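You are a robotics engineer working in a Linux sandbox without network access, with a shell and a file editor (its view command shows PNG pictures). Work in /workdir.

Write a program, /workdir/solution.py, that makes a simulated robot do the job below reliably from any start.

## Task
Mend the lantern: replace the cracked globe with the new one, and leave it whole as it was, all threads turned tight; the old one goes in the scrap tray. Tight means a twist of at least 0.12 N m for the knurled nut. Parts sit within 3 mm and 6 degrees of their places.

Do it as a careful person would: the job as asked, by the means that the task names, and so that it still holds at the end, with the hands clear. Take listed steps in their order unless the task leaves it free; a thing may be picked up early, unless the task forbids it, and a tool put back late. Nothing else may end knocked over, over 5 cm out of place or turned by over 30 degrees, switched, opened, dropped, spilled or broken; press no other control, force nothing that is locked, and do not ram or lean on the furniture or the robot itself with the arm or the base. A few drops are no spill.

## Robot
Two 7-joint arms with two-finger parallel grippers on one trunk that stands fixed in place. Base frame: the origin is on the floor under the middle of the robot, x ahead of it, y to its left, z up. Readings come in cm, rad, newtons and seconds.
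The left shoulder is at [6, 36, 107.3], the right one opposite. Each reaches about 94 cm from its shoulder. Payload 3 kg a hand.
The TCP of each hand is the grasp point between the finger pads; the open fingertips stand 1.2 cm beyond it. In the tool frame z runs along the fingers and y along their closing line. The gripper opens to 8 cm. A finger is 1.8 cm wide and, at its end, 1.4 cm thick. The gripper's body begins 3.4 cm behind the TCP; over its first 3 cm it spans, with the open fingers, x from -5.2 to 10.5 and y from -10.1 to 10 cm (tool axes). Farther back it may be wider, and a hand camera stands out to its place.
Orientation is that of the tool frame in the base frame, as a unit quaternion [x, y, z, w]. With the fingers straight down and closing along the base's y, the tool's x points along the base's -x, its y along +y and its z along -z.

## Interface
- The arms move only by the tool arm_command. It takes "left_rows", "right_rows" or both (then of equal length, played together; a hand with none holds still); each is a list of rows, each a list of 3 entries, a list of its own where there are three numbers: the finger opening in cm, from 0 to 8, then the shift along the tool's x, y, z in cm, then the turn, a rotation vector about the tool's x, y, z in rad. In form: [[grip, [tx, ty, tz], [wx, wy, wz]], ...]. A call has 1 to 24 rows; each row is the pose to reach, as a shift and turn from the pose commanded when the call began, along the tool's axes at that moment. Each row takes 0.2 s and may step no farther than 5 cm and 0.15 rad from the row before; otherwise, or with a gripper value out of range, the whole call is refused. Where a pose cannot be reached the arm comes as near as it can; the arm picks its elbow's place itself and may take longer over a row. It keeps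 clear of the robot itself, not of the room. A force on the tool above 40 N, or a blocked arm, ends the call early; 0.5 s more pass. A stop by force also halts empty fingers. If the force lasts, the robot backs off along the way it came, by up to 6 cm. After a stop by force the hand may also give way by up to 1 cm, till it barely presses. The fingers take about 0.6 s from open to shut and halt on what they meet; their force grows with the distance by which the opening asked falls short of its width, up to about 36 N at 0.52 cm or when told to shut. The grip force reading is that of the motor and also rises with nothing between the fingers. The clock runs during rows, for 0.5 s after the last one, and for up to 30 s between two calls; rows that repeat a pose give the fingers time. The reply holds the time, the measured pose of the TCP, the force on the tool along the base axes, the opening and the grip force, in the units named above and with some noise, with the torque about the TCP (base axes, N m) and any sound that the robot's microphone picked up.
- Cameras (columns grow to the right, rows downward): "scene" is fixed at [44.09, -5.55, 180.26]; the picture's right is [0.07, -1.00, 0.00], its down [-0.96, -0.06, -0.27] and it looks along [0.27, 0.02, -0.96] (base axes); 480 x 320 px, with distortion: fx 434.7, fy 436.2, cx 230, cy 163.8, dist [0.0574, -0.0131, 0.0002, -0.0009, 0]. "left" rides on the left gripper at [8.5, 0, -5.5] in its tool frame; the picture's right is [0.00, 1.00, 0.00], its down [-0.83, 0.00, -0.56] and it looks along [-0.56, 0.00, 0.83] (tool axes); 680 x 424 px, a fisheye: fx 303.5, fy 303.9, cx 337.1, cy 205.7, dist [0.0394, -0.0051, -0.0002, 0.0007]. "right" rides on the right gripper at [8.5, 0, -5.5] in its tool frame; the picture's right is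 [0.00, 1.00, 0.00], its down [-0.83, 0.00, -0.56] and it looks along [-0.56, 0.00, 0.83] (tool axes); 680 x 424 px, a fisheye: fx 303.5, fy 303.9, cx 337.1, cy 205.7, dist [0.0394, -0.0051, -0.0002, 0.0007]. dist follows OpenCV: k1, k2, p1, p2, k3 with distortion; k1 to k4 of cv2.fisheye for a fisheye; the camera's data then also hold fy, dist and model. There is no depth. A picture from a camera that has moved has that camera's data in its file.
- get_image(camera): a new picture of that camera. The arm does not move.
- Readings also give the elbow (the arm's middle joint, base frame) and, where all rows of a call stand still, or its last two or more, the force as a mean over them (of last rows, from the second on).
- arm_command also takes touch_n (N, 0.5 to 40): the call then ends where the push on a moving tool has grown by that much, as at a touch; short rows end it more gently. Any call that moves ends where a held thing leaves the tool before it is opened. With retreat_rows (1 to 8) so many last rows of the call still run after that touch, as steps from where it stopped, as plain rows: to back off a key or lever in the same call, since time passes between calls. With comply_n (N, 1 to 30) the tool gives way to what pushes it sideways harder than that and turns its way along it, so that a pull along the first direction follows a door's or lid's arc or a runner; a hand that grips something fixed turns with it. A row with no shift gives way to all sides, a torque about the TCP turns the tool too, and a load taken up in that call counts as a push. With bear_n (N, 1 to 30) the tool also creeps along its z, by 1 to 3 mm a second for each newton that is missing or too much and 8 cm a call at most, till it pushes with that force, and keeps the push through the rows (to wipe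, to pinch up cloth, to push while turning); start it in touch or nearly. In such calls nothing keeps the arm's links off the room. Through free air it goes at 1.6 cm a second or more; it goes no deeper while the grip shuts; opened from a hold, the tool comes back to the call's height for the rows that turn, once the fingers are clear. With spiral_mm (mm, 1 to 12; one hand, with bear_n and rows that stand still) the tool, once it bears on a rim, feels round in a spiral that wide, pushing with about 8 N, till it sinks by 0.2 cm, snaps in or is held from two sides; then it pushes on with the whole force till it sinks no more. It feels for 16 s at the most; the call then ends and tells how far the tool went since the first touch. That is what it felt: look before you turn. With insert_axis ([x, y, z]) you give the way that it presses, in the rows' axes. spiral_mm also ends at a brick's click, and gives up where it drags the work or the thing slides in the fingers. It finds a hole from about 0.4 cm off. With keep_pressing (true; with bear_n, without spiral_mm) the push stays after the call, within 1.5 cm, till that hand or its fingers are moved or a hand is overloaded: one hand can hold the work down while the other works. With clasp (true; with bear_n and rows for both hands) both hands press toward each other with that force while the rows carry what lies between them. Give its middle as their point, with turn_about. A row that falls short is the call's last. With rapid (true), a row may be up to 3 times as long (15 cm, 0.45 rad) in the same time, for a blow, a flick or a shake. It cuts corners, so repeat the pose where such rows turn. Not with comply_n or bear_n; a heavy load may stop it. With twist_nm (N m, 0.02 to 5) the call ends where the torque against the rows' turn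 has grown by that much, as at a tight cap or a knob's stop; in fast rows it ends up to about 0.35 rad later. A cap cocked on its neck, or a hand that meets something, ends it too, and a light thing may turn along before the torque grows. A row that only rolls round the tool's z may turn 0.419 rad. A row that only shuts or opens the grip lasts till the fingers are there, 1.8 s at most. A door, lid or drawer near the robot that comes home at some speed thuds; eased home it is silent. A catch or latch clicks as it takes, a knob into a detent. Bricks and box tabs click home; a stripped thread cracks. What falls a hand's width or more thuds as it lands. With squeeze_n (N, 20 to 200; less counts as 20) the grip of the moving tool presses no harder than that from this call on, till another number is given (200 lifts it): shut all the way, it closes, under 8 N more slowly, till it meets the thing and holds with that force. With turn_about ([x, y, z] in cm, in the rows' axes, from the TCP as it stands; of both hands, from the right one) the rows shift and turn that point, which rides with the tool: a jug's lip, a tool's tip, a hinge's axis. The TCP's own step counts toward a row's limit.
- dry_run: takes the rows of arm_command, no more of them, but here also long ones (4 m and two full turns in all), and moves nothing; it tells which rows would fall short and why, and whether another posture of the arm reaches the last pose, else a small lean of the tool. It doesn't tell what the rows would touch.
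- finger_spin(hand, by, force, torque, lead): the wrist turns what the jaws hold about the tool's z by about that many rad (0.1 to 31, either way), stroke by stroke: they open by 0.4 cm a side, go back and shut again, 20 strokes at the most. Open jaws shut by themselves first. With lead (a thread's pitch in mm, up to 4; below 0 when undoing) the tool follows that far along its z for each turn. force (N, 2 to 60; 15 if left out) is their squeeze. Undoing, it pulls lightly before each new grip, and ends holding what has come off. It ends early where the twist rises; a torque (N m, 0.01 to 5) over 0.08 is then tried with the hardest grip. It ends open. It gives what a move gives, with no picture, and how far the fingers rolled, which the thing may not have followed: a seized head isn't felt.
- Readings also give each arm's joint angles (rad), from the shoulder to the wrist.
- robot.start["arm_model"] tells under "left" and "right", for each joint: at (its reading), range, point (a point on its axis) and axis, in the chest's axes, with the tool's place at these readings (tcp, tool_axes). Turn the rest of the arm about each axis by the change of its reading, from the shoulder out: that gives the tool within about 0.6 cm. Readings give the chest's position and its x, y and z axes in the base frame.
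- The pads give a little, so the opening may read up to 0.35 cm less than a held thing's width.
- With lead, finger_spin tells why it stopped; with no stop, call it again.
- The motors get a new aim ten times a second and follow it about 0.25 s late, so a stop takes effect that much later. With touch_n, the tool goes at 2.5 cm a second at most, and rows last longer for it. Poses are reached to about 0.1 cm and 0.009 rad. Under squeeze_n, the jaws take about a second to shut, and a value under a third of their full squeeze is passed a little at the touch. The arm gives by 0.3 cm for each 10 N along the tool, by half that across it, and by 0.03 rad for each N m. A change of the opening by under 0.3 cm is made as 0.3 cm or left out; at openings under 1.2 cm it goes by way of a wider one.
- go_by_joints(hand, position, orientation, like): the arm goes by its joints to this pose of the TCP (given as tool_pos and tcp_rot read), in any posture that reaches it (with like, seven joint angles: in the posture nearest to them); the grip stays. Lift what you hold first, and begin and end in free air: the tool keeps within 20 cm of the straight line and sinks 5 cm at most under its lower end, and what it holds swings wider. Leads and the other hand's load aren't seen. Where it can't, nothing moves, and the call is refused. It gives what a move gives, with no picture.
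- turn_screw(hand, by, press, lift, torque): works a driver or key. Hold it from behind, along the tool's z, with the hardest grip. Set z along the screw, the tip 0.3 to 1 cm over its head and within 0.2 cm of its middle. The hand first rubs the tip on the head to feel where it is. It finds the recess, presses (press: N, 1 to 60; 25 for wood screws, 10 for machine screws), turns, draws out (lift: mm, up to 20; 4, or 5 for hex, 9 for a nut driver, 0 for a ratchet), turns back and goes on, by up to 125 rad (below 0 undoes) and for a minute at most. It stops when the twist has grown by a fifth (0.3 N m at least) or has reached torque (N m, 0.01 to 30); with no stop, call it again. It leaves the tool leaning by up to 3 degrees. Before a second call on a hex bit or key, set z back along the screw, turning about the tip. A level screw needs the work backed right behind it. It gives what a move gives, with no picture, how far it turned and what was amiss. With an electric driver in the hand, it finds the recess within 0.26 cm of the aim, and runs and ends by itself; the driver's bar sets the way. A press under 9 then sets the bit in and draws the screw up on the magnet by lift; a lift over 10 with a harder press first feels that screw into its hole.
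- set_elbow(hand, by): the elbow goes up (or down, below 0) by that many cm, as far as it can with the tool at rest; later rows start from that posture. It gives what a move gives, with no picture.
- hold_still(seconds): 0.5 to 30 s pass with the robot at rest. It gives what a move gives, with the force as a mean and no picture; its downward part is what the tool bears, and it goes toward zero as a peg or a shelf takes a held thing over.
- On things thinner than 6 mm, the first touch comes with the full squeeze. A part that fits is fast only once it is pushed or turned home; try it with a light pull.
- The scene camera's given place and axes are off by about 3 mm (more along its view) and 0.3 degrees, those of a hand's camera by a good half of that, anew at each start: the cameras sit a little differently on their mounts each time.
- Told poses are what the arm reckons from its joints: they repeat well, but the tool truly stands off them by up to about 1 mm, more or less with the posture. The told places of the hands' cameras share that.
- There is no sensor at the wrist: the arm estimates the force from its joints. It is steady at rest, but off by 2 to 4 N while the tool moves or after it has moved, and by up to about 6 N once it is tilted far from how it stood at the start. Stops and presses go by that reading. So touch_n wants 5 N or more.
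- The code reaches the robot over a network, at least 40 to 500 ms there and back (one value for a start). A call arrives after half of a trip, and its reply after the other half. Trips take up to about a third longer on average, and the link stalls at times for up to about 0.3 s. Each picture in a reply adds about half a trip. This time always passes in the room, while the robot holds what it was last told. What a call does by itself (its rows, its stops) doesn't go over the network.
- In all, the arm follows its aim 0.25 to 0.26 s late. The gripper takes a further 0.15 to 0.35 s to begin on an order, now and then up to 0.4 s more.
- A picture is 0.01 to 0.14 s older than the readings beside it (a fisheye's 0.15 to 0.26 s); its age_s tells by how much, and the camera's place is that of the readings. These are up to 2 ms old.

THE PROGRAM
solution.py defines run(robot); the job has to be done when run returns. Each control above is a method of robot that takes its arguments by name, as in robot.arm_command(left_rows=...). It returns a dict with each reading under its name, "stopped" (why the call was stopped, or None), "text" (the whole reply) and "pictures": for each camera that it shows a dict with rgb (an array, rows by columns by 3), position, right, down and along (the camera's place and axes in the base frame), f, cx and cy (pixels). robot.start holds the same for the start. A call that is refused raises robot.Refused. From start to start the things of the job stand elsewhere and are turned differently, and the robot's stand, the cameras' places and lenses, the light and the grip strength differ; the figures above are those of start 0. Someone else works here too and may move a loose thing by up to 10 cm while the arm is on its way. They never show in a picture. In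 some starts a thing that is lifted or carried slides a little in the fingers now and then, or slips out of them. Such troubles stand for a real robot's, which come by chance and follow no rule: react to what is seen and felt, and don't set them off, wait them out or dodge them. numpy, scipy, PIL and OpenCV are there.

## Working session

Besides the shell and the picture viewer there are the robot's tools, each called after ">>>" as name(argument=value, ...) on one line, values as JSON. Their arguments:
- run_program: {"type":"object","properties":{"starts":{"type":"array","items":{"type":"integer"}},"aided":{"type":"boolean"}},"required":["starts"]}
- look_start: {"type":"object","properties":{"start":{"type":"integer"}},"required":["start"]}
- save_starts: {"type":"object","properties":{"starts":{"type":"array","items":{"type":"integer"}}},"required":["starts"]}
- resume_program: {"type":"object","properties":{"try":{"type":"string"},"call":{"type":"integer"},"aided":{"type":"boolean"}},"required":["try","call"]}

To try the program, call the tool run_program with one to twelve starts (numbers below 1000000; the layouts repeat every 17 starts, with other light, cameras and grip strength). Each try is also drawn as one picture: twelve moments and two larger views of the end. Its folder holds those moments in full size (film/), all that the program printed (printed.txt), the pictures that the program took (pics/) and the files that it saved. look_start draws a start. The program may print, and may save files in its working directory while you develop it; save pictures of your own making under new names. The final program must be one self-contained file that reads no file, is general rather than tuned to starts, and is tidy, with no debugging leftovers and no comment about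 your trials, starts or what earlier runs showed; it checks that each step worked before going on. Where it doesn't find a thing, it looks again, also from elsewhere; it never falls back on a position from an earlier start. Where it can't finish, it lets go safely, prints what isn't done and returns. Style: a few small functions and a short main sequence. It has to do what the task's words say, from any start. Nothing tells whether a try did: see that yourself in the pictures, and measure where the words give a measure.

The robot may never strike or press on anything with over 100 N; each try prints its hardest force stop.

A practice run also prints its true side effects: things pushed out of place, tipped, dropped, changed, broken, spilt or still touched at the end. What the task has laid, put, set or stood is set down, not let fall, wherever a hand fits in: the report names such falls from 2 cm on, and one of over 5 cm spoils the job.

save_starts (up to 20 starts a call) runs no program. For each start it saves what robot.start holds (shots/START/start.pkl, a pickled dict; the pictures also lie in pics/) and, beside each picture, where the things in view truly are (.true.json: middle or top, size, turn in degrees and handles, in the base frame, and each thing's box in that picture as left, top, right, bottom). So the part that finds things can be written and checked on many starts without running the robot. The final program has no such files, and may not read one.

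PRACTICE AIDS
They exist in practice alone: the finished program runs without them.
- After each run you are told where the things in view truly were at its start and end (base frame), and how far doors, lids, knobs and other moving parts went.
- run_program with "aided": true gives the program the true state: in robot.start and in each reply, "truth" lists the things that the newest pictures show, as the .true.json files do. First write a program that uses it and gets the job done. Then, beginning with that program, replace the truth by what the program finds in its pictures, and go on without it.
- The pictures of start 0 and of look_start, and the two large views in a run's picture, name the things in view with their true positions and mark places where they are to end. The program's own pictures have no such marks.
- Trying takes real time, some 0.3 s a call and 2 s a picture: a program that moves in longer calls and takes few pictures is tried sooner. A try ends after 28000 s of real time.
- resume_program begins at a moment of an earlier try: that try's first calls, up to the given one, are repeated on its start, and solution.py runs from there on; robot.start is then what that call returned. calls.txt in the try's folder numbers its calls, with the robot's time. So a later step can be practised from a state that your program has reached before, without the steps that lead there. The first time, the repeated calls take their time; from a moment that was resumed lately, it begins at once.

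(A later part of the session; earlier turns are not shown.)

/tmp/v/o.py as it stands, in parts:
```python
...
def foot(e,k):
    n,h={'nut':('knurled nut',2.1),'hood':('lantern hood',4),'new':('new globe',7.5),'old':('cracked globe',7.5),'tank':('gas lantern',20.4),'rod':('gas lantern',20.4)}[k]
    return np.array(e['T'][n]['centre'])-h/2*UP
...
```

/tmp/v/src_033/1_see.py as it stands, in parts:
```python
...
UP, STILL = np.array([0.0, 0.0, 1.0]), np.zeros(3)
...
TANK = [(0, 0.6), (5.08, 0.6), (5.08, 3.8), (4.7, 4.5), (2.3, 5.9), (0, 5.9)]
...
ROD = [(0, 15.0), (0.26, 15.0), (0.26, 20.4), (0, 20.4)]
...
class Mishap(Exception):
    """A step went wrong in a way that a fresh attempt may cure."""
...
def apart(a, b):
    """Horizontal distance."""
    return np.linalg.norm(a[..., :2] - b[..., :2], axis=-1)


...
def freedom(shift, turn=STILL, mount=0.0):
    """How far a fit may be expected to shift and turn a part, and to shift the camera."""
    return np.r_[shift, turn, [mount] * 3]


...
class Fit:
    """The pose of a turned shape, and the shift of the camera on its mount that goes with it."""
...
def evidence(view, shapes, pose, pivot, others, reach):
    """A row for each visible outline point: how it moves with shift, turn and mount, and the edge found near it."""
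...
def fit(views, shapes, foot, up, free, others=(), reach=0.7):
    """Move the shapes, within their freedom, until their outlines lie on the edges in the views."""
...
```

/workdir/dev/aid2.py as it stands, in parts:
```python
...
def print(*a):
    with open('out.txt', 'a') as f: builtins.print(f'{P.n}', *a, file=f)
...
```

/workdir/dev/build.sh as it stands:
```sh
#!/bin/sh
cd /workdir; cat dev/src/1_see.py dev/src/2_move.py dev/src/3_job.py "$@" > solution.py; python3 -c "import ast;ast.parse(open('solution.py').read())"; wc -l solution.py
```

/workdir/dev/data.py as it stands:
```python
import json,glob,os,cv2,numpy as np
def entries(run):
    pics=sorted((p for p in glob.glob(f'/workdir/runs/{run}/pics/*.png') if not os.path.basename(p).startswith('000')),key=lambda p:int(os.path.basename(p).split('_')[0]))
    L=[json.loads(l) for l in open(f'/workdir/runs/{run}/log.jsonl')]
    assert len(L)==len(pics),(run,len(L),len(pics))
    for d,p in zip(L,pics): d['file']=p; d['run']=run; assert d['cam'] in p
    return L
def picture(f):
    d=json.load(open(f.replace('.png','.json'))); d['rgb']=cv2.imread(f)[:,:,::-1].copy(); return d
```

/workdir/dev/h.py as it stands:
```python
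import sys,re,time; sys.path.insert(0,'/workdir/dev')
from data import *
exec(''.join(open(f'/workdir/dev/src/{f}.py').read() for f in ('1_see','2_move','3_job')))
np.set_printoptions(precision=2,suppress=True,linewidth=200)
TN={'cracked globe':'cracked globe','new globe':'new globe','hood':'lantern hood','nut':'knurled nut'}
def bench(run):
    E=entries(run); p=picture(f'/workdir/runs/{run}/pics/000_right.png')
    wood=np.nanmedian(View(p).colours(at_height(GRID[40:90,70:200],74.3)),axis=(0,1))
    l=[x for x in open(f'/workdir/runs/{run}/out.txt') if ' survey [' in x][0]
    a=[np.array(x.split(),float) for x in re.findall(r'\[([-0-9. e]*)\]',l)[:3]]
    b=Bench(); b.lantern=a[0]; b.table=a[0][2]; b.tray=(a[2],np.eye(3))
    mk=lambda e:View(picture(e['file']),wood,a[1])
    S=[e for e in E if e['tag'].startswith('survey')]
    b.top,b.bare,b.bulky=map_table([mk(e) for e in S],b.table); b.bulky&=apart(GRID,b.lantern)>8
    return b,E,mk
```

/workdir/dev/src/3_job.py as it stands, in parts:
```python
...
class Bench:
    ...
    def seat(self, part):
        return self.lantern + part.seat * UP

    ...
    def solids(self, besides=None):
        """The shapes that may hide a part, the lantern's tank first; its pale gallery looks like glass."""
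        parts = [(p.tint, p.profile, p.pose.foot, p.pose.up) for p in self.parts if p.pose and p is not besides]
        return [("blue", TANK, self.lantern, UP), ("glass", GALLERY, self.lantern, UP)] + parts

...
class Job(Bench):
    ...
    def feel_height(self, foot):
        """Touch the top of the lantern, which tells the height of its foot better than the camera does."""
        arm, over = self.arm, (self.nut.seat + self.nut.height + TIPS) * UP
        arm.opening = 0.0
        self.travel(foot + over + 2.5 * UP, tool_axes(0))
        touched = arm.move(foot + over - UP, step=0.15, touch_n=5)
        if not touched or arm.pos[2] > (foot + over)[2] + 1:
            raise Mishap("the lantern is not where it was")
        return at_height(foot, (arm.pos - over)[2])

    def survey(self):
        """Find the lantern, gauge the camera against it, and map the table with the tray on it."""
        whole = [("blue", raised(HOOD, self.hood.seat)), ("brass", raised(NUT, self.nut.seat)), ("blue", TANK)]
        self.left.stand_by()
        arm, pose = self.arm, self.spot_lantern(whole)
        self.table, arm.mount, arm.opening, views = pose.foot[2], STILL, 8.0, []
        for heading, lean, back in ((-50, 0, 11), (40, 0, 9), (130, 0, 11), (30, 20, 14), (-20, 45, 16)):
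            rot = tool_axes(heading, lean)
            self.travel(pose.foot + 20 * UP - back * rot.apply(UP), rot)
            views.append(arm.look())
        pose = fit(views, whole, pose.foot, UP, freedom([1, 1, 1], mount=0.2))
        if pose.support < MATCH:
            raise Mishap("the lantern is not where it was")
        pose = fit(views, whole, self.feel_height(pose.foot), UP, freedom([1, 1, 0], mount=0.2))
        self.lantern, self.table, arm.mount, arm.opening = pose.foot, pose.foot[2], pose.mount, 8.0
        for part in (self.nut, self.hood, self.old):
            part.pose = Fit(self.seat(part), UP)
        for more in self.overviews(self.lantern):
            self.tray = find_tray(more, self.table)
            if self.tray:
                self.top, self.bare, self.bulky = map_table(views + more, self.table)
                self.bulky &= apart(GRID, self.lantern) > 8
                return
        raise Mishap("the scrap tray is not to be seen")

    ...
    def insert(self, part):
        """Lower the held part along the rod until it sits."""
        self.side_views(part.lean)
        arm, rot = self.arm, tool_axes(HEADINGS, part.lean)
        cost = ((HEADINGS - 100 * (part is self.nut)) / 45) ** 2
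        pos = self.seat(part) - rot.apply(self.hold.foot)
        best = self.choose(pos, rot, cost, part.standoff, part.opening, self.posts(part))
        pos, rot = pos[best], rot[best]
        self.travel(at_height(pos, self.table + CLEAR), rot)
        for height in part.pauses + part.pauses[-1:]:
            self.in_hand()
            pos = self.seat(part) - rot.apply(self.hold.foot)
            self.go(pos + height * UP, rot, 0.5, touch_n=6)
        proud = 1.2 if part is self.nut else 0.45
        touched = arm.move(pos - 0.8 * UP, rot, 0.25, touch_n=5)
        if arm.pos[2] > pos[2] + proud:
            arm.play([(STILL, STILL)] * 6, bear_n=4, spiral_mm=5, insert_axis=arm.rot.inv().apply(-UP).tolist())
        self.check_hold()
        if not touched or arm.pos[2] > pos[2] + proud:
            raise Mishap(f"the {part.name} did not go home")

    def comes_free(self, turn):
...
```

>>> run_program(starts=[1009,1010,1000], aided=true)

```text
start 1009: the program ran to its end; ended at 816 s after 395 calls; force stops 0; side effects: none; picture: runs/035_start1009/film.png
truly, at the start (base frame, cm): new globe middle [69.5, 2.5, 77.7], turned 23.0 degrees; lantern hood middle [78.0, -14.0, 91.6], turned -90.0 degrees; knurled nut middle [78.0, -14.0, 94.7], turned -90.0 degrees; cracked globe middle [78.0, -14.0, 86.6], turned -90.0 degrees; scrap tray top [78.0, 22.0, 74.4], turned -90.0 degrees; gas lantern valve knob middle [73.4, -14.0, 81.2], turned to 0.0 degrees (shut 0.0, open 180.0)
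truly, at the end (base frame, cm): new globe middle [78.2, -14.1, 86.6], turned 9.0 degrees; lantern hood middle [78.1, -14.0, 91.6], turned -65.0 degrees; knurled nut middle [78.1, -14.1, 94.7], turned -81.0 degrees; cracked globe middle [76.7, 19.0, 78.1], turned -60.0 degrees; scrap tray top [78.0, 22.0, 74.4], turned -90.0 degrees
truly, parts that move: gas lantern valve knob turns from 0 (shut) to 180 (open) degrees: 0 at the start, 0 to 0 on the way, 0 at the end

start 1010: the program ran to its end; ended at 748 s after 341 calls; force stops 0; side effects: none; picture: runs/035_start1010/film.png
truly, at the start (base frame, cm): new globe middle [77.8, 5.0, 77.7], turned 20.0 degrees; lantern hood middle [73.0, -9.0, 91.6], turned -90.0 degrees; knurled nut middle [73.0, -9.0, 94.7], turned -90.0 degrees; cracked globe middle [73.0, -9.0, 86.6], turned -90.0 degrees; scrap tray top [73.0, 27.0, 74.4], turned -90.0 degrees; gas lantern valve knob middle [68.4, -9.0, 81.2], turned to 0.0 degrees (shut 0.0, open 180.0)
truly, at the end (base frame, cm): new globe middle [73.1, -9.0, 86.6], turned 25.0 degrees; lantern hood middle [73.2, -8.9, 91.6], turned -111.0 degrees; knurled nut middle [73.1, -8.9, 94.7], turned -102.0 degrees; cracked globe middle [71.2, 24.0, 78.1], turned -58.0 degrees; scrap tray top [73.0, 27.0, 74.4], turned -90.0 degrees
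truly, parts that move: gas lantern valve knob turns from 0 (shut) to 180 (open) degrees: 0 at the start, 0 to 0 on the way, 0 at the end

start 1000: the program ran to its end; ended at 765 s after 366 calls; force stops 0; side effects: none; picture: runs/035_start1000/film.png
truly, at the start (base frame, cm): new globe middle [74.0, -6.8, 77.7], turned -44.0 degrees; lantern hood middle [73.0, -19.0, 91.6], turned -90.0 degrees; knurled nut middle [73.0, -19.0, 94.7], turned -90.0 degrees; cracked globe middle [73.0, -19.0, 86.6], turned -90.0 degrees; scrap tray top [73.0, 17.0, 74.4], turned -90.0 degrees; gas lantern valve knob middle [68.4, -19.0, 81.2], turned to 0.0 degrees (shut 0.0, open 180.0); gas lantern middle [73.0, -19.0, 84.2], turned -90.0 degrees
truly, at the end (base frame, cm): new globe middle [73.2, -19.0, 86.6], turned -25.0 degrees; lantern hood middle [73.2, -19.1, 91.6], turned -90.0 degrees; knurled nut middle [73.2, -19.0, 94.7], turned -103.0 degrees; cracked globe middle [72.7, 17.0, 78.1], turned -50.0 degrees; scrap tray top [73.0, 17.0, 74.4], turned -90.0 degrees
truly, parts that move: gas lantern valve knob turns from 0 (shut) to 180 (open) degrees: 0 at the start, 0 to 0 on the way, 0 at the end
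```

```bash
cd /workdir/runs; for d in 035*; do echo == $d; grep -E ' (TW|TW0|[a-z_]+:|The|Not|CRASH) ' $d/out.txt | sed 's/np.float64//g' | cut -c1-400; done
```

```text
== 035_start1000
245 install: the nut is not where it was
317 The lantern is mended.
327 TW0 L [73.2, -19.0, 84.2] -88.0 0 N [73.2, -19.0, 94.7] 346.0 0
363 TW [(0.07, 4.6, (0.0)), (0.21, 346, -88.0), (0.19, 346, -88.0), (0.17, 346, -88.0), (0.2, 346, -88.0), (0.21, 346, -88.0), (0.2, 346, -88.0), (0.21, 345, -88.0), (0.09, 345, -88.0), (0.12, 345, -88.0), (0.14, 345, -88.0), (0.12, 345, -88.0), (0.05, 345, -88.0)] -0.05
== 035_start1009
227 install: the hood slipped out of the fingers
316 install: the lantern is not to be seen
346 The lantern is mended.
356 TW0 L [78.2, -14.2, 84.2] -92.0 0 N [78.2, -14.2, 94.7] 15.0 0
392 TW [(0.0, 3.4, (0.0)), (0.18, 15, -93.0), (0.2, 13, -93.0), (0.31, 13, -93.0), (0.29, 13, -93.0), (0.22, 13, -93.0), (0.35, 12, -93.0), (0.3, 12, -93.0), (0.3, 13, -94.0), (0.18, 13, -94.0), (0.22, 13, -94.0), (0.25, 13, -94.0), (0.29, 13, -94.0)] -0.01
== 035_start1010
292 The lantern is mended.
302 TW0 L [73.2, -9.1, 84.2] -89.0 0 N [73.2, -9.1, 94.7] 352.0 0
338 TW [(0.19, 3.6, (0.01)), (0.02, 351, -90.0), (0.23, 351, -91.0), (0.14, 351, -92.0), (0.3, 350, -92.0), (0.27, 350, -92.0), (0.39, 351, -93.0), (0.35, 351, -93.0), (0.29, 351, -93.0), (0.49, 351, -93.0), (0.29, 351, -93.0), (0.26, 351, -93.0), (0.29, 351, -93.0)] -0.05
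```

```bash
cd /workdir/dev; grep -E '^(30[5-9]|31[0-9]|32[0-9]|33[0-3]) ' ../runs/035_start1009/out.txt | cut -c1-150; cat > /tmp/g3.py <<'EOF'
import sys; sys.path.insert(0,'/workdir/dev')
from h import *
import glob
from multiprocessing import Pool
runs=[r.split('/')[-1] for r in sorted(glob.glob('/workdir/runs/035_start*')+glob.glob('/workdir/runs/032_start*'))]
def one(run):
    b,E,mk=bench(run); out=[]
    S=[e for e in E if e['tag'].endswith('side_views')]
    for e1,e2 in zip(S[::2],S[1::2]):
        T=e2['T']
        for p in b.parts:
            t=T[TN[p.name]]; p.pose=Fit(np.array(t['centre'])-p.height/2*UP,UP)
        lan=np.r_[T['gas lantern']['centre'][:2],b.table]; b.lantern=lan
        V=[mk(e1),mk(e2)]
        pose=fit(V,[("blue", TANK), ("brass", ROD)],lan,UP,freedom([1,1,0.02]),b.solids()[1:])
        out.append(f"{e2['n']}:{pose.support:.2f}/{apart(pose.foot,lan):.2f}")
    return out
if __name__=='__main__':
    with Pool(4) as p:
        for r,x in zip(runs,p.map(one,runs)): print(r[4:],*x)
EOF
python3 /tmp/g3.py
```

```text
307 free False 3.04 rel -0.05 [ 0.01 -0.19  0.05] L [78.3, -14.2, 84.2] -90.0 0 N [78.3, -14.2, 95.3] 199.0 0
308 spin 12.758 [78.3, -14.24, 95.91] L [78.2, -14.1, 84.2] -90.0 0 N [78.2, -14.1, 95.0] 191.0 0
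309 spin 15.708 [78.26, -14.19, 95.79] L [78.2, -14.1, 84.2] -90.0 0 N [78.2, -14.1, 94.8] 14.0 0
310 STOP install/screw_down/spin_until the twist at the wrist rose to the torque asked for
310 spin 5.62 [78.19, -14.31, 95.74] L [78.2, -14.2, 84.2] -91.0 0 N [78.2, -14.2, 94.7] 29.0 0
312 let_go [711] nut
312 choose side_views [ 76.85  -5.07 103.11] (0, 20)
314 choose side_views [ 76.85 -23.07 103.11] (0, 20)
316 install: the lantern is not to be seen
318 let_go [718] nut
322 lantern [ 78.29 -14.31  74.09] err [ 0.09 -0.11]
322 guesses nut 2 [([78.3, -14.3, 93.6], 0.65), ([78.3, -14.3, 93.9], 0.59)]
322 choose close_views [ 75.73 -14.31 104.34] (0, 15)
324 choose close_views [ 78.77 -16.86 104.34] (100, 15)
326 choose close_views [ 77.87 -11.76 104.34] (-80, 15)
329 resting nut [ 78.32 -14.31  94.68] -> [ 78.26 -14.23  94.81] tilt 1.1 sup 0.79 err [ 0.06 -0.03  0.11] true tilt 0 [-0.02 -0.    1.  ]
329 choose side_views [ 76.92  -5.31 103.11] (0, 20)
331 choose side_views [ 76.92 -23.31 103.11] (0, 20)
333 lantern [ 78.25 -14.34  74.09] err [ 0.05 -0.14]
333 sits nut True [-0.1   0.03  0.14] [ 78.15 -14.31  94.88] tilt 0.2 sup 0.76 err [-0.05 -0.11  0.18] true tilt 0
333 choose grasp [ 78.15 -14.31  95.38] (0, 0)
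start46 192:0.86/0.25 209:0.90/0.11 225:0.77/0.28 238:0.73/0.07 254:0.59/0.10 277:0.78/0.16
start48
start63 232:0.88/0.30 249:0.91/0.23 295:0.84/0.12 308:0.74/0.18 324:0.59/0.17 347:0.81/0.06
start64 194:0.83/0.15 211:0.91/0.14 227:0.81/0.06 241:0.69/0.10 257:0.58/0.04 280:0.81/0.16
start65 205:0.86/0.24 222:0.92/0.17 269:0.80/0.07 283:0.74/0.10 359:0.61/0.12 382:0.83/0.03
start66 226:0.81/0.30 243:0.85/0.11 310:0.78/0.14 323:0.70/0.16 339:0.56/0.19 362:0.81/0.06
start67 202:0.85/0.16 219:0.90/0.10 235:0.80/0.09 249:0.59/0.06 265:0.51/0.09 288:0.67/0.30
start84 192:0.85/0.08 209:0.89/0.12 225:0.77/0.07 239:0.74/0.06 255:0.60/0.09 278:0.80/0.11
start1000 194:0.82/0.06 211:0.90/0.09 227:0.78/0.11 240:0.65/0.10 281:0.59/0.11 304:0.73/0.21
start1009 193:0.84/0.22 210:0.85/0.21 263:0.77/0.23 277:0.64/0.22 293:0.55/0.14 316:0.71/0.31 333:0.83/0.15
start1010 193:0.84/0.11 211:0.88/0.13 227:0.77/0.06 240:0.69/0.10 256:0.57/0.09 279:0.82/0.18
```

```bash
cd /workdir/dev; grep -E '^(27[0-9]|28[0-9]|29[0-9]|30[0-6]) (lantern|in_hand|sits)' ../runs/035_start1009/out.txt | cut -c1-120; cat > /tmp/g4.py <<'EOF'
import sys; sys.path.insert(0,'/workdir/dev')
from h import *
b,E,mk=bench('035_start1009')
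V=[mk(e) for e in E if e['n'] in (314,316)]
rng=np.random.default_rng(0)
for k in range(10):
    b.lantern=np.array([78.3,-14.25,b.table])+rng.normal(0,0.12,3)*(1,1,0)
    for p in (b.new,b.hood): p.pose=Fit(b.seat(p),UP)
    out=[]
    for dz in (0,1.6):
        b.nut.pose=Fit(b.seat(b.nut)+dz*UP,UP)
        for sh in ([("blue", TANK), ("brass", ROD)],[("blue", TANK)]):
            pose=fit(V,sh,b.lantern,UP,freedom([1,1,0.02]),b.solids()[1:]); out+= [round(pose.support,2),pose.foot[:2]]
    print(b.lantern[:2],*out)
for v in V:
    for t,pr in [("blue", TANK), ("brass", ROD)]:
        print(t,len(list(evidence(v,[(t,pr)],Fit(b.lantern,UP),b.lantern,b.solids()[1:],0.3))))
EOF
python3 /tmp/g4.py
```

```text
277 lantern [ 78.25 -14.22  74.09] err [ 0.15 -0.22]
277 sits hood True [-0.06  0.07 -0.13] [ 78.21 -14.14  91.56] tilt 0.3 sup 0.89 err [ 0.11 -0.14 -0.04] true tilt 0
289 in_hand take nut [ 80.05 -36.09 102.56] tilt 0.6 sup 0.84 err [ 0.15 -0.09 -0.04] true tilt 0 [-0.18  0.01  1.65]
293 in_hand side_views nut [ 78.64 -23.21 102.44] tilt 0.4 sup 0.88 err [ 0.24 -0.01 -0.06] true tilt 0 [-0.28 -0.06  1.
293 lantern [ 78.21 -14.07  74.09] err [ 0.11 -0.07]
295 in_hand insert nut [ 78.13 -14.24 102.5 ] tilt 0.2 sup 0.86 err [ 0.03 -0.04  0.  ] true tilt 0 [-0.17  0.02  1.55]
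297 in_hand insert nut [ 78.21 -14.07  97.84] tilt 0.4 sup 0.88 err [ 0.01 -0.07  0.04] true tilt 0 [-0.17  0.02  1.55]
299 in_hand insert nut [ 78.18 -14.    96.24] tilt 0.5 sup 0.79 err [-0.02 -0.    0.04] true tilt 0 [-0.18  0.03  1.54]
[ 78.32 -14.27] 0.71 [ 78.43 -14.41] 0.71 [ 78.43 -14.41] 0.35 [ 78.43 -14.41] 0.71 [ 78.43 -14.41]
[ 78.31 -14.31] 0.7 [ 78.43 -14.41] 0.7 [ 78.43 -14.41] 0.35 [ 78.43 -14.41] 0.7 [ 78.43 -14.41]
[ 78.46 -14.14] 0.7 [ 78.43 -14.41] 0.7 [ 78.43 -14.41] 0.34 [ 78.43 -14.41] 0.7 [ 78.43 -14.41]
[ 78.15 -14.32] 0.71 [ 78.43 -14.41] 0.71 [ 78.43 -14.41] 0.36 [ 78.43 -14.41] 0.71 [ 78.43 -14.41]
[ 78.02 -14.28] 0.71 [ 78.43 -14.41] 0.71 [ 78.43 -14.41] 0.37 [ 78.43 -14.41] 0.71 [ 78.43 -14.41]
[ 78.21 -14.32] 0.71 [ 78.43 -14.41] 0.71 [ 78.43 -14.41] 0.35 [ 78.43 -14.41] 0.71 [ 78.43 -14.41]
[ 78.35 -14.12] 0.7 [ 78.43 -14.41] 0.7 [ 78.43 -14.41] 0.35 [ 78.43 -14.41] 0.7 [ 78.43 -14.41]
[ 78.46 -14.33] 0.71 [ 78.43 -14.41] 0.71 [ 78.43 -14.41] 0.34 [ 78.43 -14.41] 0.71 [ 78.43 -14.41]
[ 78.41 -14.24] 0.69 [ 78.43 -14.41] 0.69 [ 78.43 -14.41] 0.34 [ 78.43 -14.41] 0.69 [ 78.43 -14.41]
[ 78.19 -14.3 ] 0.71 [ 78.43 -14.41] 0.71 [ 78.43 -14.41] 0.36 [ 78.43 -14.41] 0.71 [ 78.43 -14.41]
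blue 33
brass 37
blue 34
brass 37
```

```bash
cd /workdir/dev; python3 - <<'EOF'
p='src/3_job.py'; s=open(p).read()
a='''            raise Mishap(f"the {part.name} did not go home")
'''
assert s.count(a)==1
s=s.replace(a,a+"        part.pose = Fit(self.seat(part), UP)\n")
open(p,'w').write(s)
EOF
./build.sh; awk 'length>120{print FILENAME": "FNR": "length}' src/*.py; cp -r src /tmp/v/src_036
```

```text
1004 solution.py
```

>>> run_program(starts=[2012,2013,2014,2015,2016,2017,2018,2019,2020,2021,2022,2023])

```text
start 2012: the program ran to its end; ended at 720 s after 293 calls; force stops 0; side effects: none; picture: runs/036_start2012/film.png
truly, at the start (base frame, cm): new globe middle [69.5, 2.5, 77.7], turned 23.0 degrees; lantern hood middle [78.0, -14.0, 91.6], turned -90.0 degrees; knurled nut middle [78.0, -14.0, 94.7], turned -90.0 degrees; cracked globe middle [78.0, -14.0, 86.6], turned -90.0 degrees; scrap tray top [78.0, 22.0, 74.4], turned -90.0 degrees; gas lantern valve knob middle [73.4, -14.0, 81.2], turned to 0.0 degrees (shut 0.0, open 180.0)
truly, at the end (base frame, cm): new globe middle [78.1, -14.3, 86.6], turned 17.0 degrees; lantern hood middle [78.3, -14.3, 91.6], turned -77.0 degrees; knurled nut middle [78.2, -14.2, 94.7], turned -78.0 degrees; cracked globe middle [76.2, 19.5, 78.1], turned -57.0 degrees; scrap tray top [78.0, 22.0, 74.4], turned -90.0 degrees
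truly, parts that move: gas lantern valve knob turns from 0 (shut) to 180 (open) degrees: 0 at the start, 0 to 0 on the way, 0 at the end
The lantern is mended.

start 2013: the program ran to its end; ended at 636 s after 291 calls; force stops 0; side effects: none; picture: runs/036_start2013/film.png
truly, at the start (base frame, cm): new globe middle [77.8, 5.0, 77.7], turned 20.0 degrees; lantern hood middle [73.0, -9.0, 91.6], turned -90.0 degrees; knurled nut middle [73.0, -9.0, 94.7], turned -90.0 degrees; cracked globe middle [73.0, -9.0, 86.6], turned -90.0 degrees; scrap tray top [73.0, 27.0, 74.4], turned -90.0 degrees; gas lantern valve knob middle [68.4, -9.0, 81.2], turned to 0.0 degrees (shut 0.0, open 180.0); gas lantern middle [73.0, -9.0, 84.2], turned -90.0 degrees
truly, at the end (base frame, cm): new globe middle [72.9, -9.0, 86.6], turned 28.0 degrees; lantern hood middle [73.0, -8.9, 91.6], turned -101.0 degrees; knurled nut middle [72.9, -8.9, 94.7], turned -93.0 degrees; cracked globe middle [71.2, 24.0, 78.1], turned -60.0 degrees; scrap tray top [73.0, 27.0, 74.4], turned -90.0 degrees
truly, parts that move: gas lantern valve knob turns from 0 (shut) to 180 (open) degrees: 0 at the start, 0 to 0 on the way, 0 at the end
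The lantern is mended.

start 2014: the program ran to its end; ended at 799 s after 319 calls; force stops 0; side effects: none; picture: runs/036_start2014/film.png
truly, at the start (base frame, cm): new globe middle [84.3, -10.3, 77.7], turned 85.0 degrees; lantern hood middle [73.0, -24.0, 91.6], turned -90.0 degrees; knurled nut middle [73.0, -24.0, 94.7], turned -90.0 degrees; cracked globe middle [73.0, -24.0, 86.6], turned -90.0 degrees; scrap tray top [73.0, 12.0, 74.4], turned -90.0 degrees; scrap tray middle [73.0, 12.0, 75.7], turned -90.0 degrees; gas lantern valve knob middle [68.4, -24.0, 81.2], turned to 0.0 degrees (shut 0.0, open 180.0)
truly, at the end (base frame, cm): new globe middle [73.1, -24.2, 86.6], turned 86.0 degrees; lantern hood middle [73.1, -24.1, 91.6], turned -74.0 degrees; knurled nut middle [73.2, -24.1, 94.7], turned -93.0 degrees; cracked globe middle [73.3, 12.0, 78.1], turned -68.0 degrees; scrap tray top [73.0, 12.0, 74.4], turned -90.0 degrees; gas lantern valve knob middle [68.6, -24.4, 81.2], turned to 0.0 degrees (shut 0.0, open 180.0)
truly, parts that move: gas lantern valve knob turns from 0 (shut) to 180 (open) degrees: 0 at the start, 0 to 0 on the way, 0 at the end
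park: the hood slipped out of the fingers
The lantern is mended.

start 2015: the program ran to its end; ended at 701 s after 292 calls; force stops 0; side effects: none; picture: runs/036_start2015/film.png
truly, at the start (base frame, cm): new globe middle [78.0, -3.0, 77.7], turned 129.0 degrees; lantern hood middle [73.0, -19.0, 91.6], turned -90.0 degrees; knurled nut middle [73.0, -19.0, 94.7], turned -90.0 degrees; cracked globe middle [73.0, -19.0, 86.6], turned -90.0 degrees; scrap tray top [73.0, 17.0, 74.4], turned -90.0 degrees; gas lantern valve knob middle [68.4, -19.0, 81.2], turned to 0.0 degrees (shut 0.0, open 180.0)
truly, at the end (base frame, cm): new globe middle [73.3, -19.1, 86.6], turned 119.0 degrees; lantern hood middle [73.2, -19.1, 91.6], turned -102.0 degrees; knurled nut middle [73.2, -19.1, 94.7], turned -123.0 degrees; cracked globe middle [73.2, 17.0, 78.1], turned -49.0 degrees; scrap tray top [73.0, 17.0, 74.4], turned -90.0 degrees
truly, parts that move: gas lantern valve knob turns from 0 (shut) to 180 (open) degrees: 0 at the start, 0 to 0 on the way, 0 at the end
The lantern is mended.

start 2016: the program ran to its end; ended at 706 s after 346 calls; force stops 0; side effects: none; picture: runs/036_start2016/film.png
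truly, at the start (base frame, cm): new globe middle [73.4, -3.7, 77.7], turned 108.0 degrees; lantern hood middle [73.0, -24.0, 91.6], turned -90.0 degrees; knurled nut middle [73.0, -24.0, 94.7], turned -90.0 degrees; cracked globe middle [73.0, -24.0, 86.6], turned -90.0 degrees; scrap tray top [73.0, 12.0, 74.4], turned -90.0 degrees; gas lantern valve knob middle [68.4, -24.0, 81.2], turned to 0.0 degrees (shut 0.0, open 180.0)
truly, at the end (base frame, cm): new globe middle [73.3, -24.0, 86.6], turned 88.0 degrees; lantern hood middle [73.1, -24.1, 91.6], turned -77.0 degrees; knurled nut middle [73.2, -24.0, 94.7], turned -111.0 degrees; cracked globe middle [72.8, 11.9, 78.1], turned -66.0 degrees; scrap tray top [73.0, 12.0, 74.4], turned -90.0 degrees; gas lantern valve knob middle [68.6, -24.2, 81.2], turned to 0.0 degrees (shut 0.0, open 180.0)
truly, parts that move: gas lantern valve knob turns from 0 (shut) to 180 (open) degrees: 0 at the start, 0 to 0 on the way, 0 at the end
survey: the lantern is not where it was
install: the nut has not caught its thread
The lantern is mended.

start 2017: the program ran to its end; ended at 743 s after 324 calls; force stops 0; side effects: none; picture: runs/036_start2017/film.png
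truly, at the start (base frame, cm): new globe middle [74.4, -0.3, 77.7], turned -163.0 degrees; lantern hood middle [78.0, -14.0, 91.6], turned -90.0 degrees; knurled nut middle [78.0, -14.0, 94.7], turned -90.0 degrees; cracked globe middle [78.0, -14.0, 86.6], turned -90.0 degrees; scrap tray top [78.0, 22.0, 74.4], turned -90.0 degrees; scrap tray middle [78.0, 22.0, 75.7], turned -90.0 degrees; gas lantern valve knob middle [73.4, -14.0, 81.2], turned to 0.0 degrees (shut 0.0, open 180.0)
truly, at the end (base frame, cm): new globe middle [78.3, -14.2, 86.6], turned -175.0 degrees; lantern hood middle [78.3, -14.2, 91.6], turned 142.0 degrees; knurled nut middle [78.2, -14.2, 94.7], turned -91.0 degrees; cracked globe middle [76.2, 19.1, 78.1], turned -66.0 degrees; scrap tray top [78.0, 22.0, 74.4], turned -90.0 degrees
truly, parts that move: gas lantern valve knob turns from 0 (shut) to 180 (open) degrees: 0 at the start, 0 to 0 on the way, 0 at the end
scrap: the cracked globe slipped out of the fingers
The lantern is mended.

start 2018: the program ran to its end; ended at 652 s after 291 calls; force stops 0; side effects: none; picture: runs/036_start2018/film.png
truly, at the start (base frame, cm): new globe middle [88.7, -13.3, 77.7], turned -105.0 degrees; lantern hood middle [78.0, -24.0, 91.6], turned -90.0 degrees; knurled nut middle [78.0, -24.0, 94.7], turned -90.0 degrees; cracked globe middle [78.0, -24.0, 86.6], turned -90.0 degrees; scrap tray top [78.0, 12.0, 74.4], turned -90.0 degrees; gas lantern valve knob middle [73.4, -24.0, 81.2], turned to 0.0 degrees (shut 0.0, open 180.0); gas lantern middle [78.0, -24.0, 84.2], turned -90.0 degrees
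truly, at the end (base frame, cm): new globe middle [78.4, -24.3, 86.6], turned -95.0 degrees; lantern hood middle [78.4, -24.2, 91.6], turned 106.0 degrees; knurled nut middle [78.4, -24.2, 94.7], turned -94.0 degrees; cracked globe middle [78.2, 12.1, 78.1], turned -45.0 degrees; scrap tray top [78.0, 12.0, 74.4], turned -90.0 degrees
truly, parts that move: gas lantern valve knob turns from 0 (shut) to 180 (open) degrees: 0 at the start, 0 to 0 on the way, 0 at the end
The lantern is mended.

start 2019: the program ran to its end; ended at 634 s after 293 calls; force stops 0; side effects: none; picture: runs/036_start2019/film.png
truly, at the start (base frame, cm): new globe middle [75.7, -15.0, 77.7], turned -120.0 degrees; lantern hood middle [73.0, -29.0, 91.6], turned -90.0 degrees; knurled nut middle [73.0, -29.0, 94.7], turned -90.0 degrees; cracked globe middle [73.0, -29.0, 86.6], turned -90.0 degrees; scrap tray top [73.0, 7.0, 74.4], turned -90.0 degrees
truly, at the end (base frame, cm): new globe middle [73.3, -29.2, 86.6], turned -126.0 degrees; lantern hood middle [73.2, -29.2, 91.6], turned -102.0 degrees; knurled nut middle [73.2, -29.1, 94.7], turned -111.0 degrees; cracked globe middle [73.1, 7.1, 78.1], turned -62.0 degrees; scrap tray top [73.0, 7.0, 74.4], turned -90.0 degrees; gas lantern valve knob middle [68.6, -29.3, 81.2], turned to 0.0 degrees (shut 0.0, open 180.0)
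truly, parts that move: gas lantern valve knob turns from 0 (shut) to 180 (open) degrees: 0 at the start, 0 to 0 on the way, 0 at the end
The lantern is mended.

start 2020: the program ran to its end; ended at 758 s after 292 calls; force stops 0; side effects: none; picture: runs/036_start2020/film.png
truly, at the start (base frame, cm): new globe middle [74.0, -6.8, 77.7], turned -44.0 degrees; lantern hood middle [73.0, -19.0, 91.6], turned -90.0 degrees; knurled nut middle [73.0, -19.0, 94.7], turned -90.0 degrees; cracked globe middle [73.0, -19.0, 86.6], turned -90.0 degrees; scrap tray top [73.0, 17.0, 74.4], turned -90.0 degrees; scrap tray middle [73.0, 17.0, 75.7], turned -90.0 degrees
truly, at the end (base frame, cm): new globe middle [72.9, -19.0, 86.6], turned -23.0 degrees; lantern hood middle [73.1, -18.9, 91.6], turned -86.0 degrees; knurled nut middle [73.0, -19.0, 94.7], turned -103.0 degrees; cracked globe middle [73.2, 16.9, 78.1], turned -50.0 degrees; scrap tray top [73.0, 17.0, 74.4], turned -90.0 degrees
truly, parts that move: gas lantern valve knob turns from 0 (shut) to 180 (open) degrees: 0 at the start, 0 to 0 on the way, 0 at the end
The lantern is mended.

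start 2021: the program ran to its end; ended at 650 s after 292 calls; force stops 0; side effects: none; picture: runs/036_start2021/film.png
truly, at the start (base frame, cm): new globe middle [77.2, 1.0, 77.7], turned 114.0 degrees; lantern hood middle [73.0, -19.0, 91.6], turned -90.0 degrees; knurled nut middle [73.0, -19.0, 94.7], turned -90.0 degrees; cracked globe middle [73.0, -19.0, 86.6], turned -90.0 degrees; scrap tray top [73.0, 17.0, 74.4], turned -90.0 degrees; gas lantern valve knob middle [68.4, -19.0, 81.2], turned to 0.0 degrees (shut 0.0, open 180.0)
truly, at the end (base frame, cm): new globe middle [73.0, -18.9, 86.6], turned 97.0 degrees; lantern hood middle [73.1, -18.9, 91.6], turned -108.0 degrees; knurled nut middle [73.1, -18.9, 94.7], turned -105.0 degrees; cracked globe middle [73.2, 17.1, 78.1], turned -47.0 degrees; scrap tray top [73.0, 17.0, 74.4], turned -90.0 degrees
truly, parts that move: gas lantern valve knob turns from 0 (shut) to 180 (open) degrees: 0 at the start, 0 to 0 on the way, 0 at the end
The lantern is mended.

start 2022: the program ran to its end; ended at 652 s after 290 calls; force stops 0; side effects: none; picture: runs/036_start2022/film.png
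truly, at the start (base frame, cm): new globe middle [78.9, -4.8, 77.7], turned 86.0 degrees; lantern hood middle [78.0, -19.0, 91.6], turned -90.0 degrees; knurled nut middle [78.0, -19.0, 94.7], turned -90.0 degrees; cracked globe middle [78.0, -19.0, 86.6], turned -90.0 degrees; scrap tray top [78.0, 17.0, 74.4], turned -90.0 degrees; gas lantern valve knob middle [73.4, -19.0, 81.2], turned to 0.0 degrees (shut 0.0, open 180.0)
truly, at the end (base frame, cm): new globe middle [78.3, -18.9, 86.6], turned 81.0 degrees; lantern hood middle [78.2, -19.0, 91.6], turned -100.0 degrees; knurled nut middle [78.3, -19.0, 94.7], turned -86.0 degrees; cracked globe middle [78.3, 17.5, 78.1], turned -60.0 degrees; scrap tray top [78.0, 17.0, 74.4], turned -90.0 degrees
truly, parts that move: gas lantern valve knob turns from 0 (shut) to 180 (open) degrees: 0 at the start, 0 to 0 on the way, 0 at the end
The lantern is mended.

start 2023: the program ran to its end; ended at 713 s after 307 calls; force stops 0; side effects: none; picture: runs/036_start2023/film.png
truly, at the start (base frame, cm): new globe middle [68.1, -4.5, 77.7], turned -153.0 degrees; lantern hood middle [73.0, -19.0, 91.6], turned -90.0 degrees; knurled nut middle [73.0, -19.0, 94.7], turned -90.0 degrees; cracked globe middle [73.0, -19.0, 86.6], turned -90.0 degrees; scrap tray top [73.0, 17.0, 74.4], turned -90.0 degrees; gas lantern valve knob middle [68.4, -19.0, 81.2], turned to 0.0 degrees (shut 0.0, open 180.0); scrap tray middle [73.0, 17.0, 75.7], turned -90.0 degrees
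truly, at the end (base frame, cm): new globe middle [73.0, -19.1, 86.6], turned -158.0 degrees; lantern hood middle [73.0, -19.1, 91.6], turned -136.0 degrees; knurled nut middle [73.1, -19.1, 94.7], turned -110.0 degrees; cracked globe middle [73.2, 17.5, 78.1], turned -50.0 degrees; scrap tray top [73.0, 17.0, 74.4], turned -90.0 degrees
truly, parts that move: gas lantern valve knob turns from 0 (shut) to 180 (open) degrees: 0 at the start, 0 to 0 on the way, 0 at the end
park: the hood slipped out of the fingers
The lantern is mended.
```

```bash
cd /workdir/runs/036_start2016; ls; sed -n 10,42p calls.txt | cut -c1-260
```

```text
calls.txt
film
film.png
pics
printed.txt
solution.py
10 21.8 s arm_command
11 21.9 s get_image
12 24.1 s arm_command
13 26.3 s arm_command
14 28.7 s arm_command
15 29.5 s arm_command
16 36.1 s arm_command
17 38.0 s arm_command
18 38.1 s get_image
19 41.1 s arm_command
20 41.2 s get_image
21 44.2 s arm_command
22 44.3 s get_image
23 47.5 s arm_command
24 47.6 s get_image
25 49.7 s arm_command
26 49.7 s get_image
27 52.0 s arm_command
28 54.3 s arm_command
29 58.3 s arm_command
30 59.4 s arm_command
31 61.1 s arm_command
32 61.2 s get_image
33 63.0 s arm_command
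34 63.1 s get_image
35 65.1 s arm_command
36 65.1 s get_image
37 66.9 s arm_command
38 67.0 s get_image
39 76.7 s arm_command
40 82.5 s arm_command
41 82.5 s get_image
42 84.5 s arm_command
```

```bash
cd /workdir/dev; sed -i 's/touched = arm.move(foot + over - UP, step=0.15, touch_n=5)/touched = arm.move(foot + over - UP, step=0.15, touch_n=8)/; s/arm.pos\[2\] > (foot + over)\[2\] + 1:/arm.pos[2] > (foot + over)[2] + 0.8:/' src/3_job.py; diff /tmp/v/src_036/3_job.py src/3_job.py; printf '\n\ndef _run(robot):\n    job = Job(robot); job.attempt(job.survey)\n' > x12.py; ./build.sh dev/aid2.py dev/x12.py
```

```text
307,308c307,308
<         touched = arm.move(foot + over - UP, step=0.15, touch_n=5)
<         if not touched or arm.pos[2] > (foot + over)[2] + 1:
---
>         touched = arm.move(foot + over - UP, step=0.15, touch_n=8)
>         if not touched or arm.pos[2] > (foot + over)[2] + 0.8:
1093 solution.py
```

>>> run_program(starts=[46,48,2016], aided=true)

```text
start 46: the program ran to its end; ended at 37 s after 19 calls; force stops 0; side effects: none; picture: runs/037_start46/film.png
truly, at the start (base frame, cm): new globe middle [88.7, -13.3, 77.7], turned -105.0 degrees; lantern hood middle [78.0, -24.0, 91.6], turned -90.0 degrees; knurled nut middle [78.0, -24.0, 94.7], turned -90.0 degrees; cracked globe middle [78.0, -24.0, 86.6], turned -90.0 degrees; scrap tray top [78.0, 12.0, 74.4], turned -90.0 degrees; gas lantern valve knob middle [73.4, -24.0, 81.2], turned to 0.0 degrees (shut 0.0, open 180.0); gas lantern middle [78.0, -24.0, 84.2], turned -90.0 degrees
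truly, at the end (base frame, cm): new globe middle [88.7, -13.3, 77.7], turned -105.0 degrees; lantern hood middle [78.0, -24.0, 91.6], turned -90.0 degrees; knurled nut middle [78.0, -24.0, 94.7], turned -90.0 degrees; cracked globe middle [78.0, -24.0, 86.6], turned -90.0 degrees; scrap tray top [78.0, 12.0, 74.4], turned -90.0 degrees; gas lantern valve knob middle [73.4, -24.0, 81.2], turned to 0.0 degrees (shut 0.0, open 180.0); gas lantern middle [78.0, -24.0, 84.2], turned -90.0 degrees
truly, parts that move: gas lantern valve knob turns from 0 (shut) to 180 (open) degrees: 0 at the start, 0 to 0 on the way, 0 at the end

start 48: the program ran to its end; ended at 36 s after 19 calls; force stops 0; side effects: none; picture: runs/037_start48/film.png
truly, at the start (base frame, cm): new globe middle [74.0, -6.8, 77.7], turned -44.0 degrees; lantern hood middle [73.0, -19.0, 91.6], turned -90.0 degrees; knurled nut middle [73.0, -19.0, 94.7], turned -90.0 degrees; cracked globe middle [73.0, -19.0, 86.6], turned -90.0 degrees; scrap tray top [73.0, 17.0, 74.4], turned -90.0 degrees; gas lantern valve knob middle [68.4, -19.0, 81.2], turned to 0.0 degrees (shut 0.0, open 180.0); gas lantern middle [73.0, -19.0, 84.2], turned -90.0 degrees
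truly, at the end (base frame, cm): new globe middle [74.0, -6.8, 77.7], turned -44.0 degrees; lantern hood middle [73.0, -19.0, 91.6], turned -90.0 degrees; knurled nut middle [73.0, -19.0, 94.7], turned -90.0 degrees; cracked globe middle [73.0, -19.0, 86.6], turned -90.0 degrees; scrap tray top [73.0, 17.0, 74.4], turned -90.0 degrees; gas lantern valve knob middle [68.4, -19.0, 81.2], turned to 0.0 degrees (shut 0.0, open 180.0); gas lantern middle [73.0, -19.0, 84.2], turned -90.0 degrees
truly, parts that move: gas lantern valve knob turns from 0 (shut) to 180 (open) degrees: 0 at the start, 0 to 0 on the way, 0 at the end

start 2016: the program ran to its end; ended at 35 s after 19 calls; force stops 0; side effects: none; picture: runs/037_start2016/film.png
truly, at the start (base frame, cm): new globe middle [73.4, -3.7, 77.7], turned 108.0 degrees; lantern hood middle [73.0, -24.0, 91.6], turned -90.0 degrees; knurled nut middle [73.0, -24.0, 94.7], turned -90.0 degrees; cracked globe middle [73.0, -24.0, 86.6], turned -90.0 degrees; scrap tray top [73.0, 12.0, 74.4], turned -90.0 degrees; gas lantern valve knob middle [68.4, -24.0, 81.2], turned to 0.0 degrees (shut 0.0, open 180.0)
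truly, at the end (base frame, cm): new globe middle [73.4, -3.7, 77.7], turned 108.0 degrees; lantern hood middle [73.0, -24.0, 91.6], turned -90.0 degrees; knurled nut middle [73.0, -24.0, 94.7], turned -90.0 degrees; cracked globe middle [73.0, -24.0, 86.6], turned -90.0 degrees; scrap tray top [73.0, 12.0, 74.4], turned -90.0 degrees; gas lantern valve knob middle [68.4, -24.0, 81.2], turned to 0.0 degrees (shut 0.0, open 180.0); gas lantern middle [73.0, -24.0, 84.2], turned -90.0 degrees
truly, parts that move: gas lantern valve knob turns from 0 (shut) to 180 (open) degrees: 0 at the start, 0 to 0 on the way, 0 at the end
```

```bash
cd /workdir; grep -h -E 'survey|CRASH' runs/037*/out.txt | cut -c1-110; dev/build.sh
```

```text
19 survey [ 73.05 -24.05  74.08] [ 0.09 -0.02  0.34] [72.5  12.   74.08] L [73.0, -24.0, 84.2] -90.0 0 N [73.0
19 survey [ 78.07 -24.12  74.04] [ 0.    0.21 -0.08] [78.   12.   74.04] L [78.0, -24.0, 84.2] -90.0 0 N [78.0
19 survey [ 73.07 -19.06  74.08] [ 0.04  0.14 -0.45] [72.5  17.   74.08] L [73.0, -19.0, 84.2] -90.0 0 N [73.0
1004 solution.py
```

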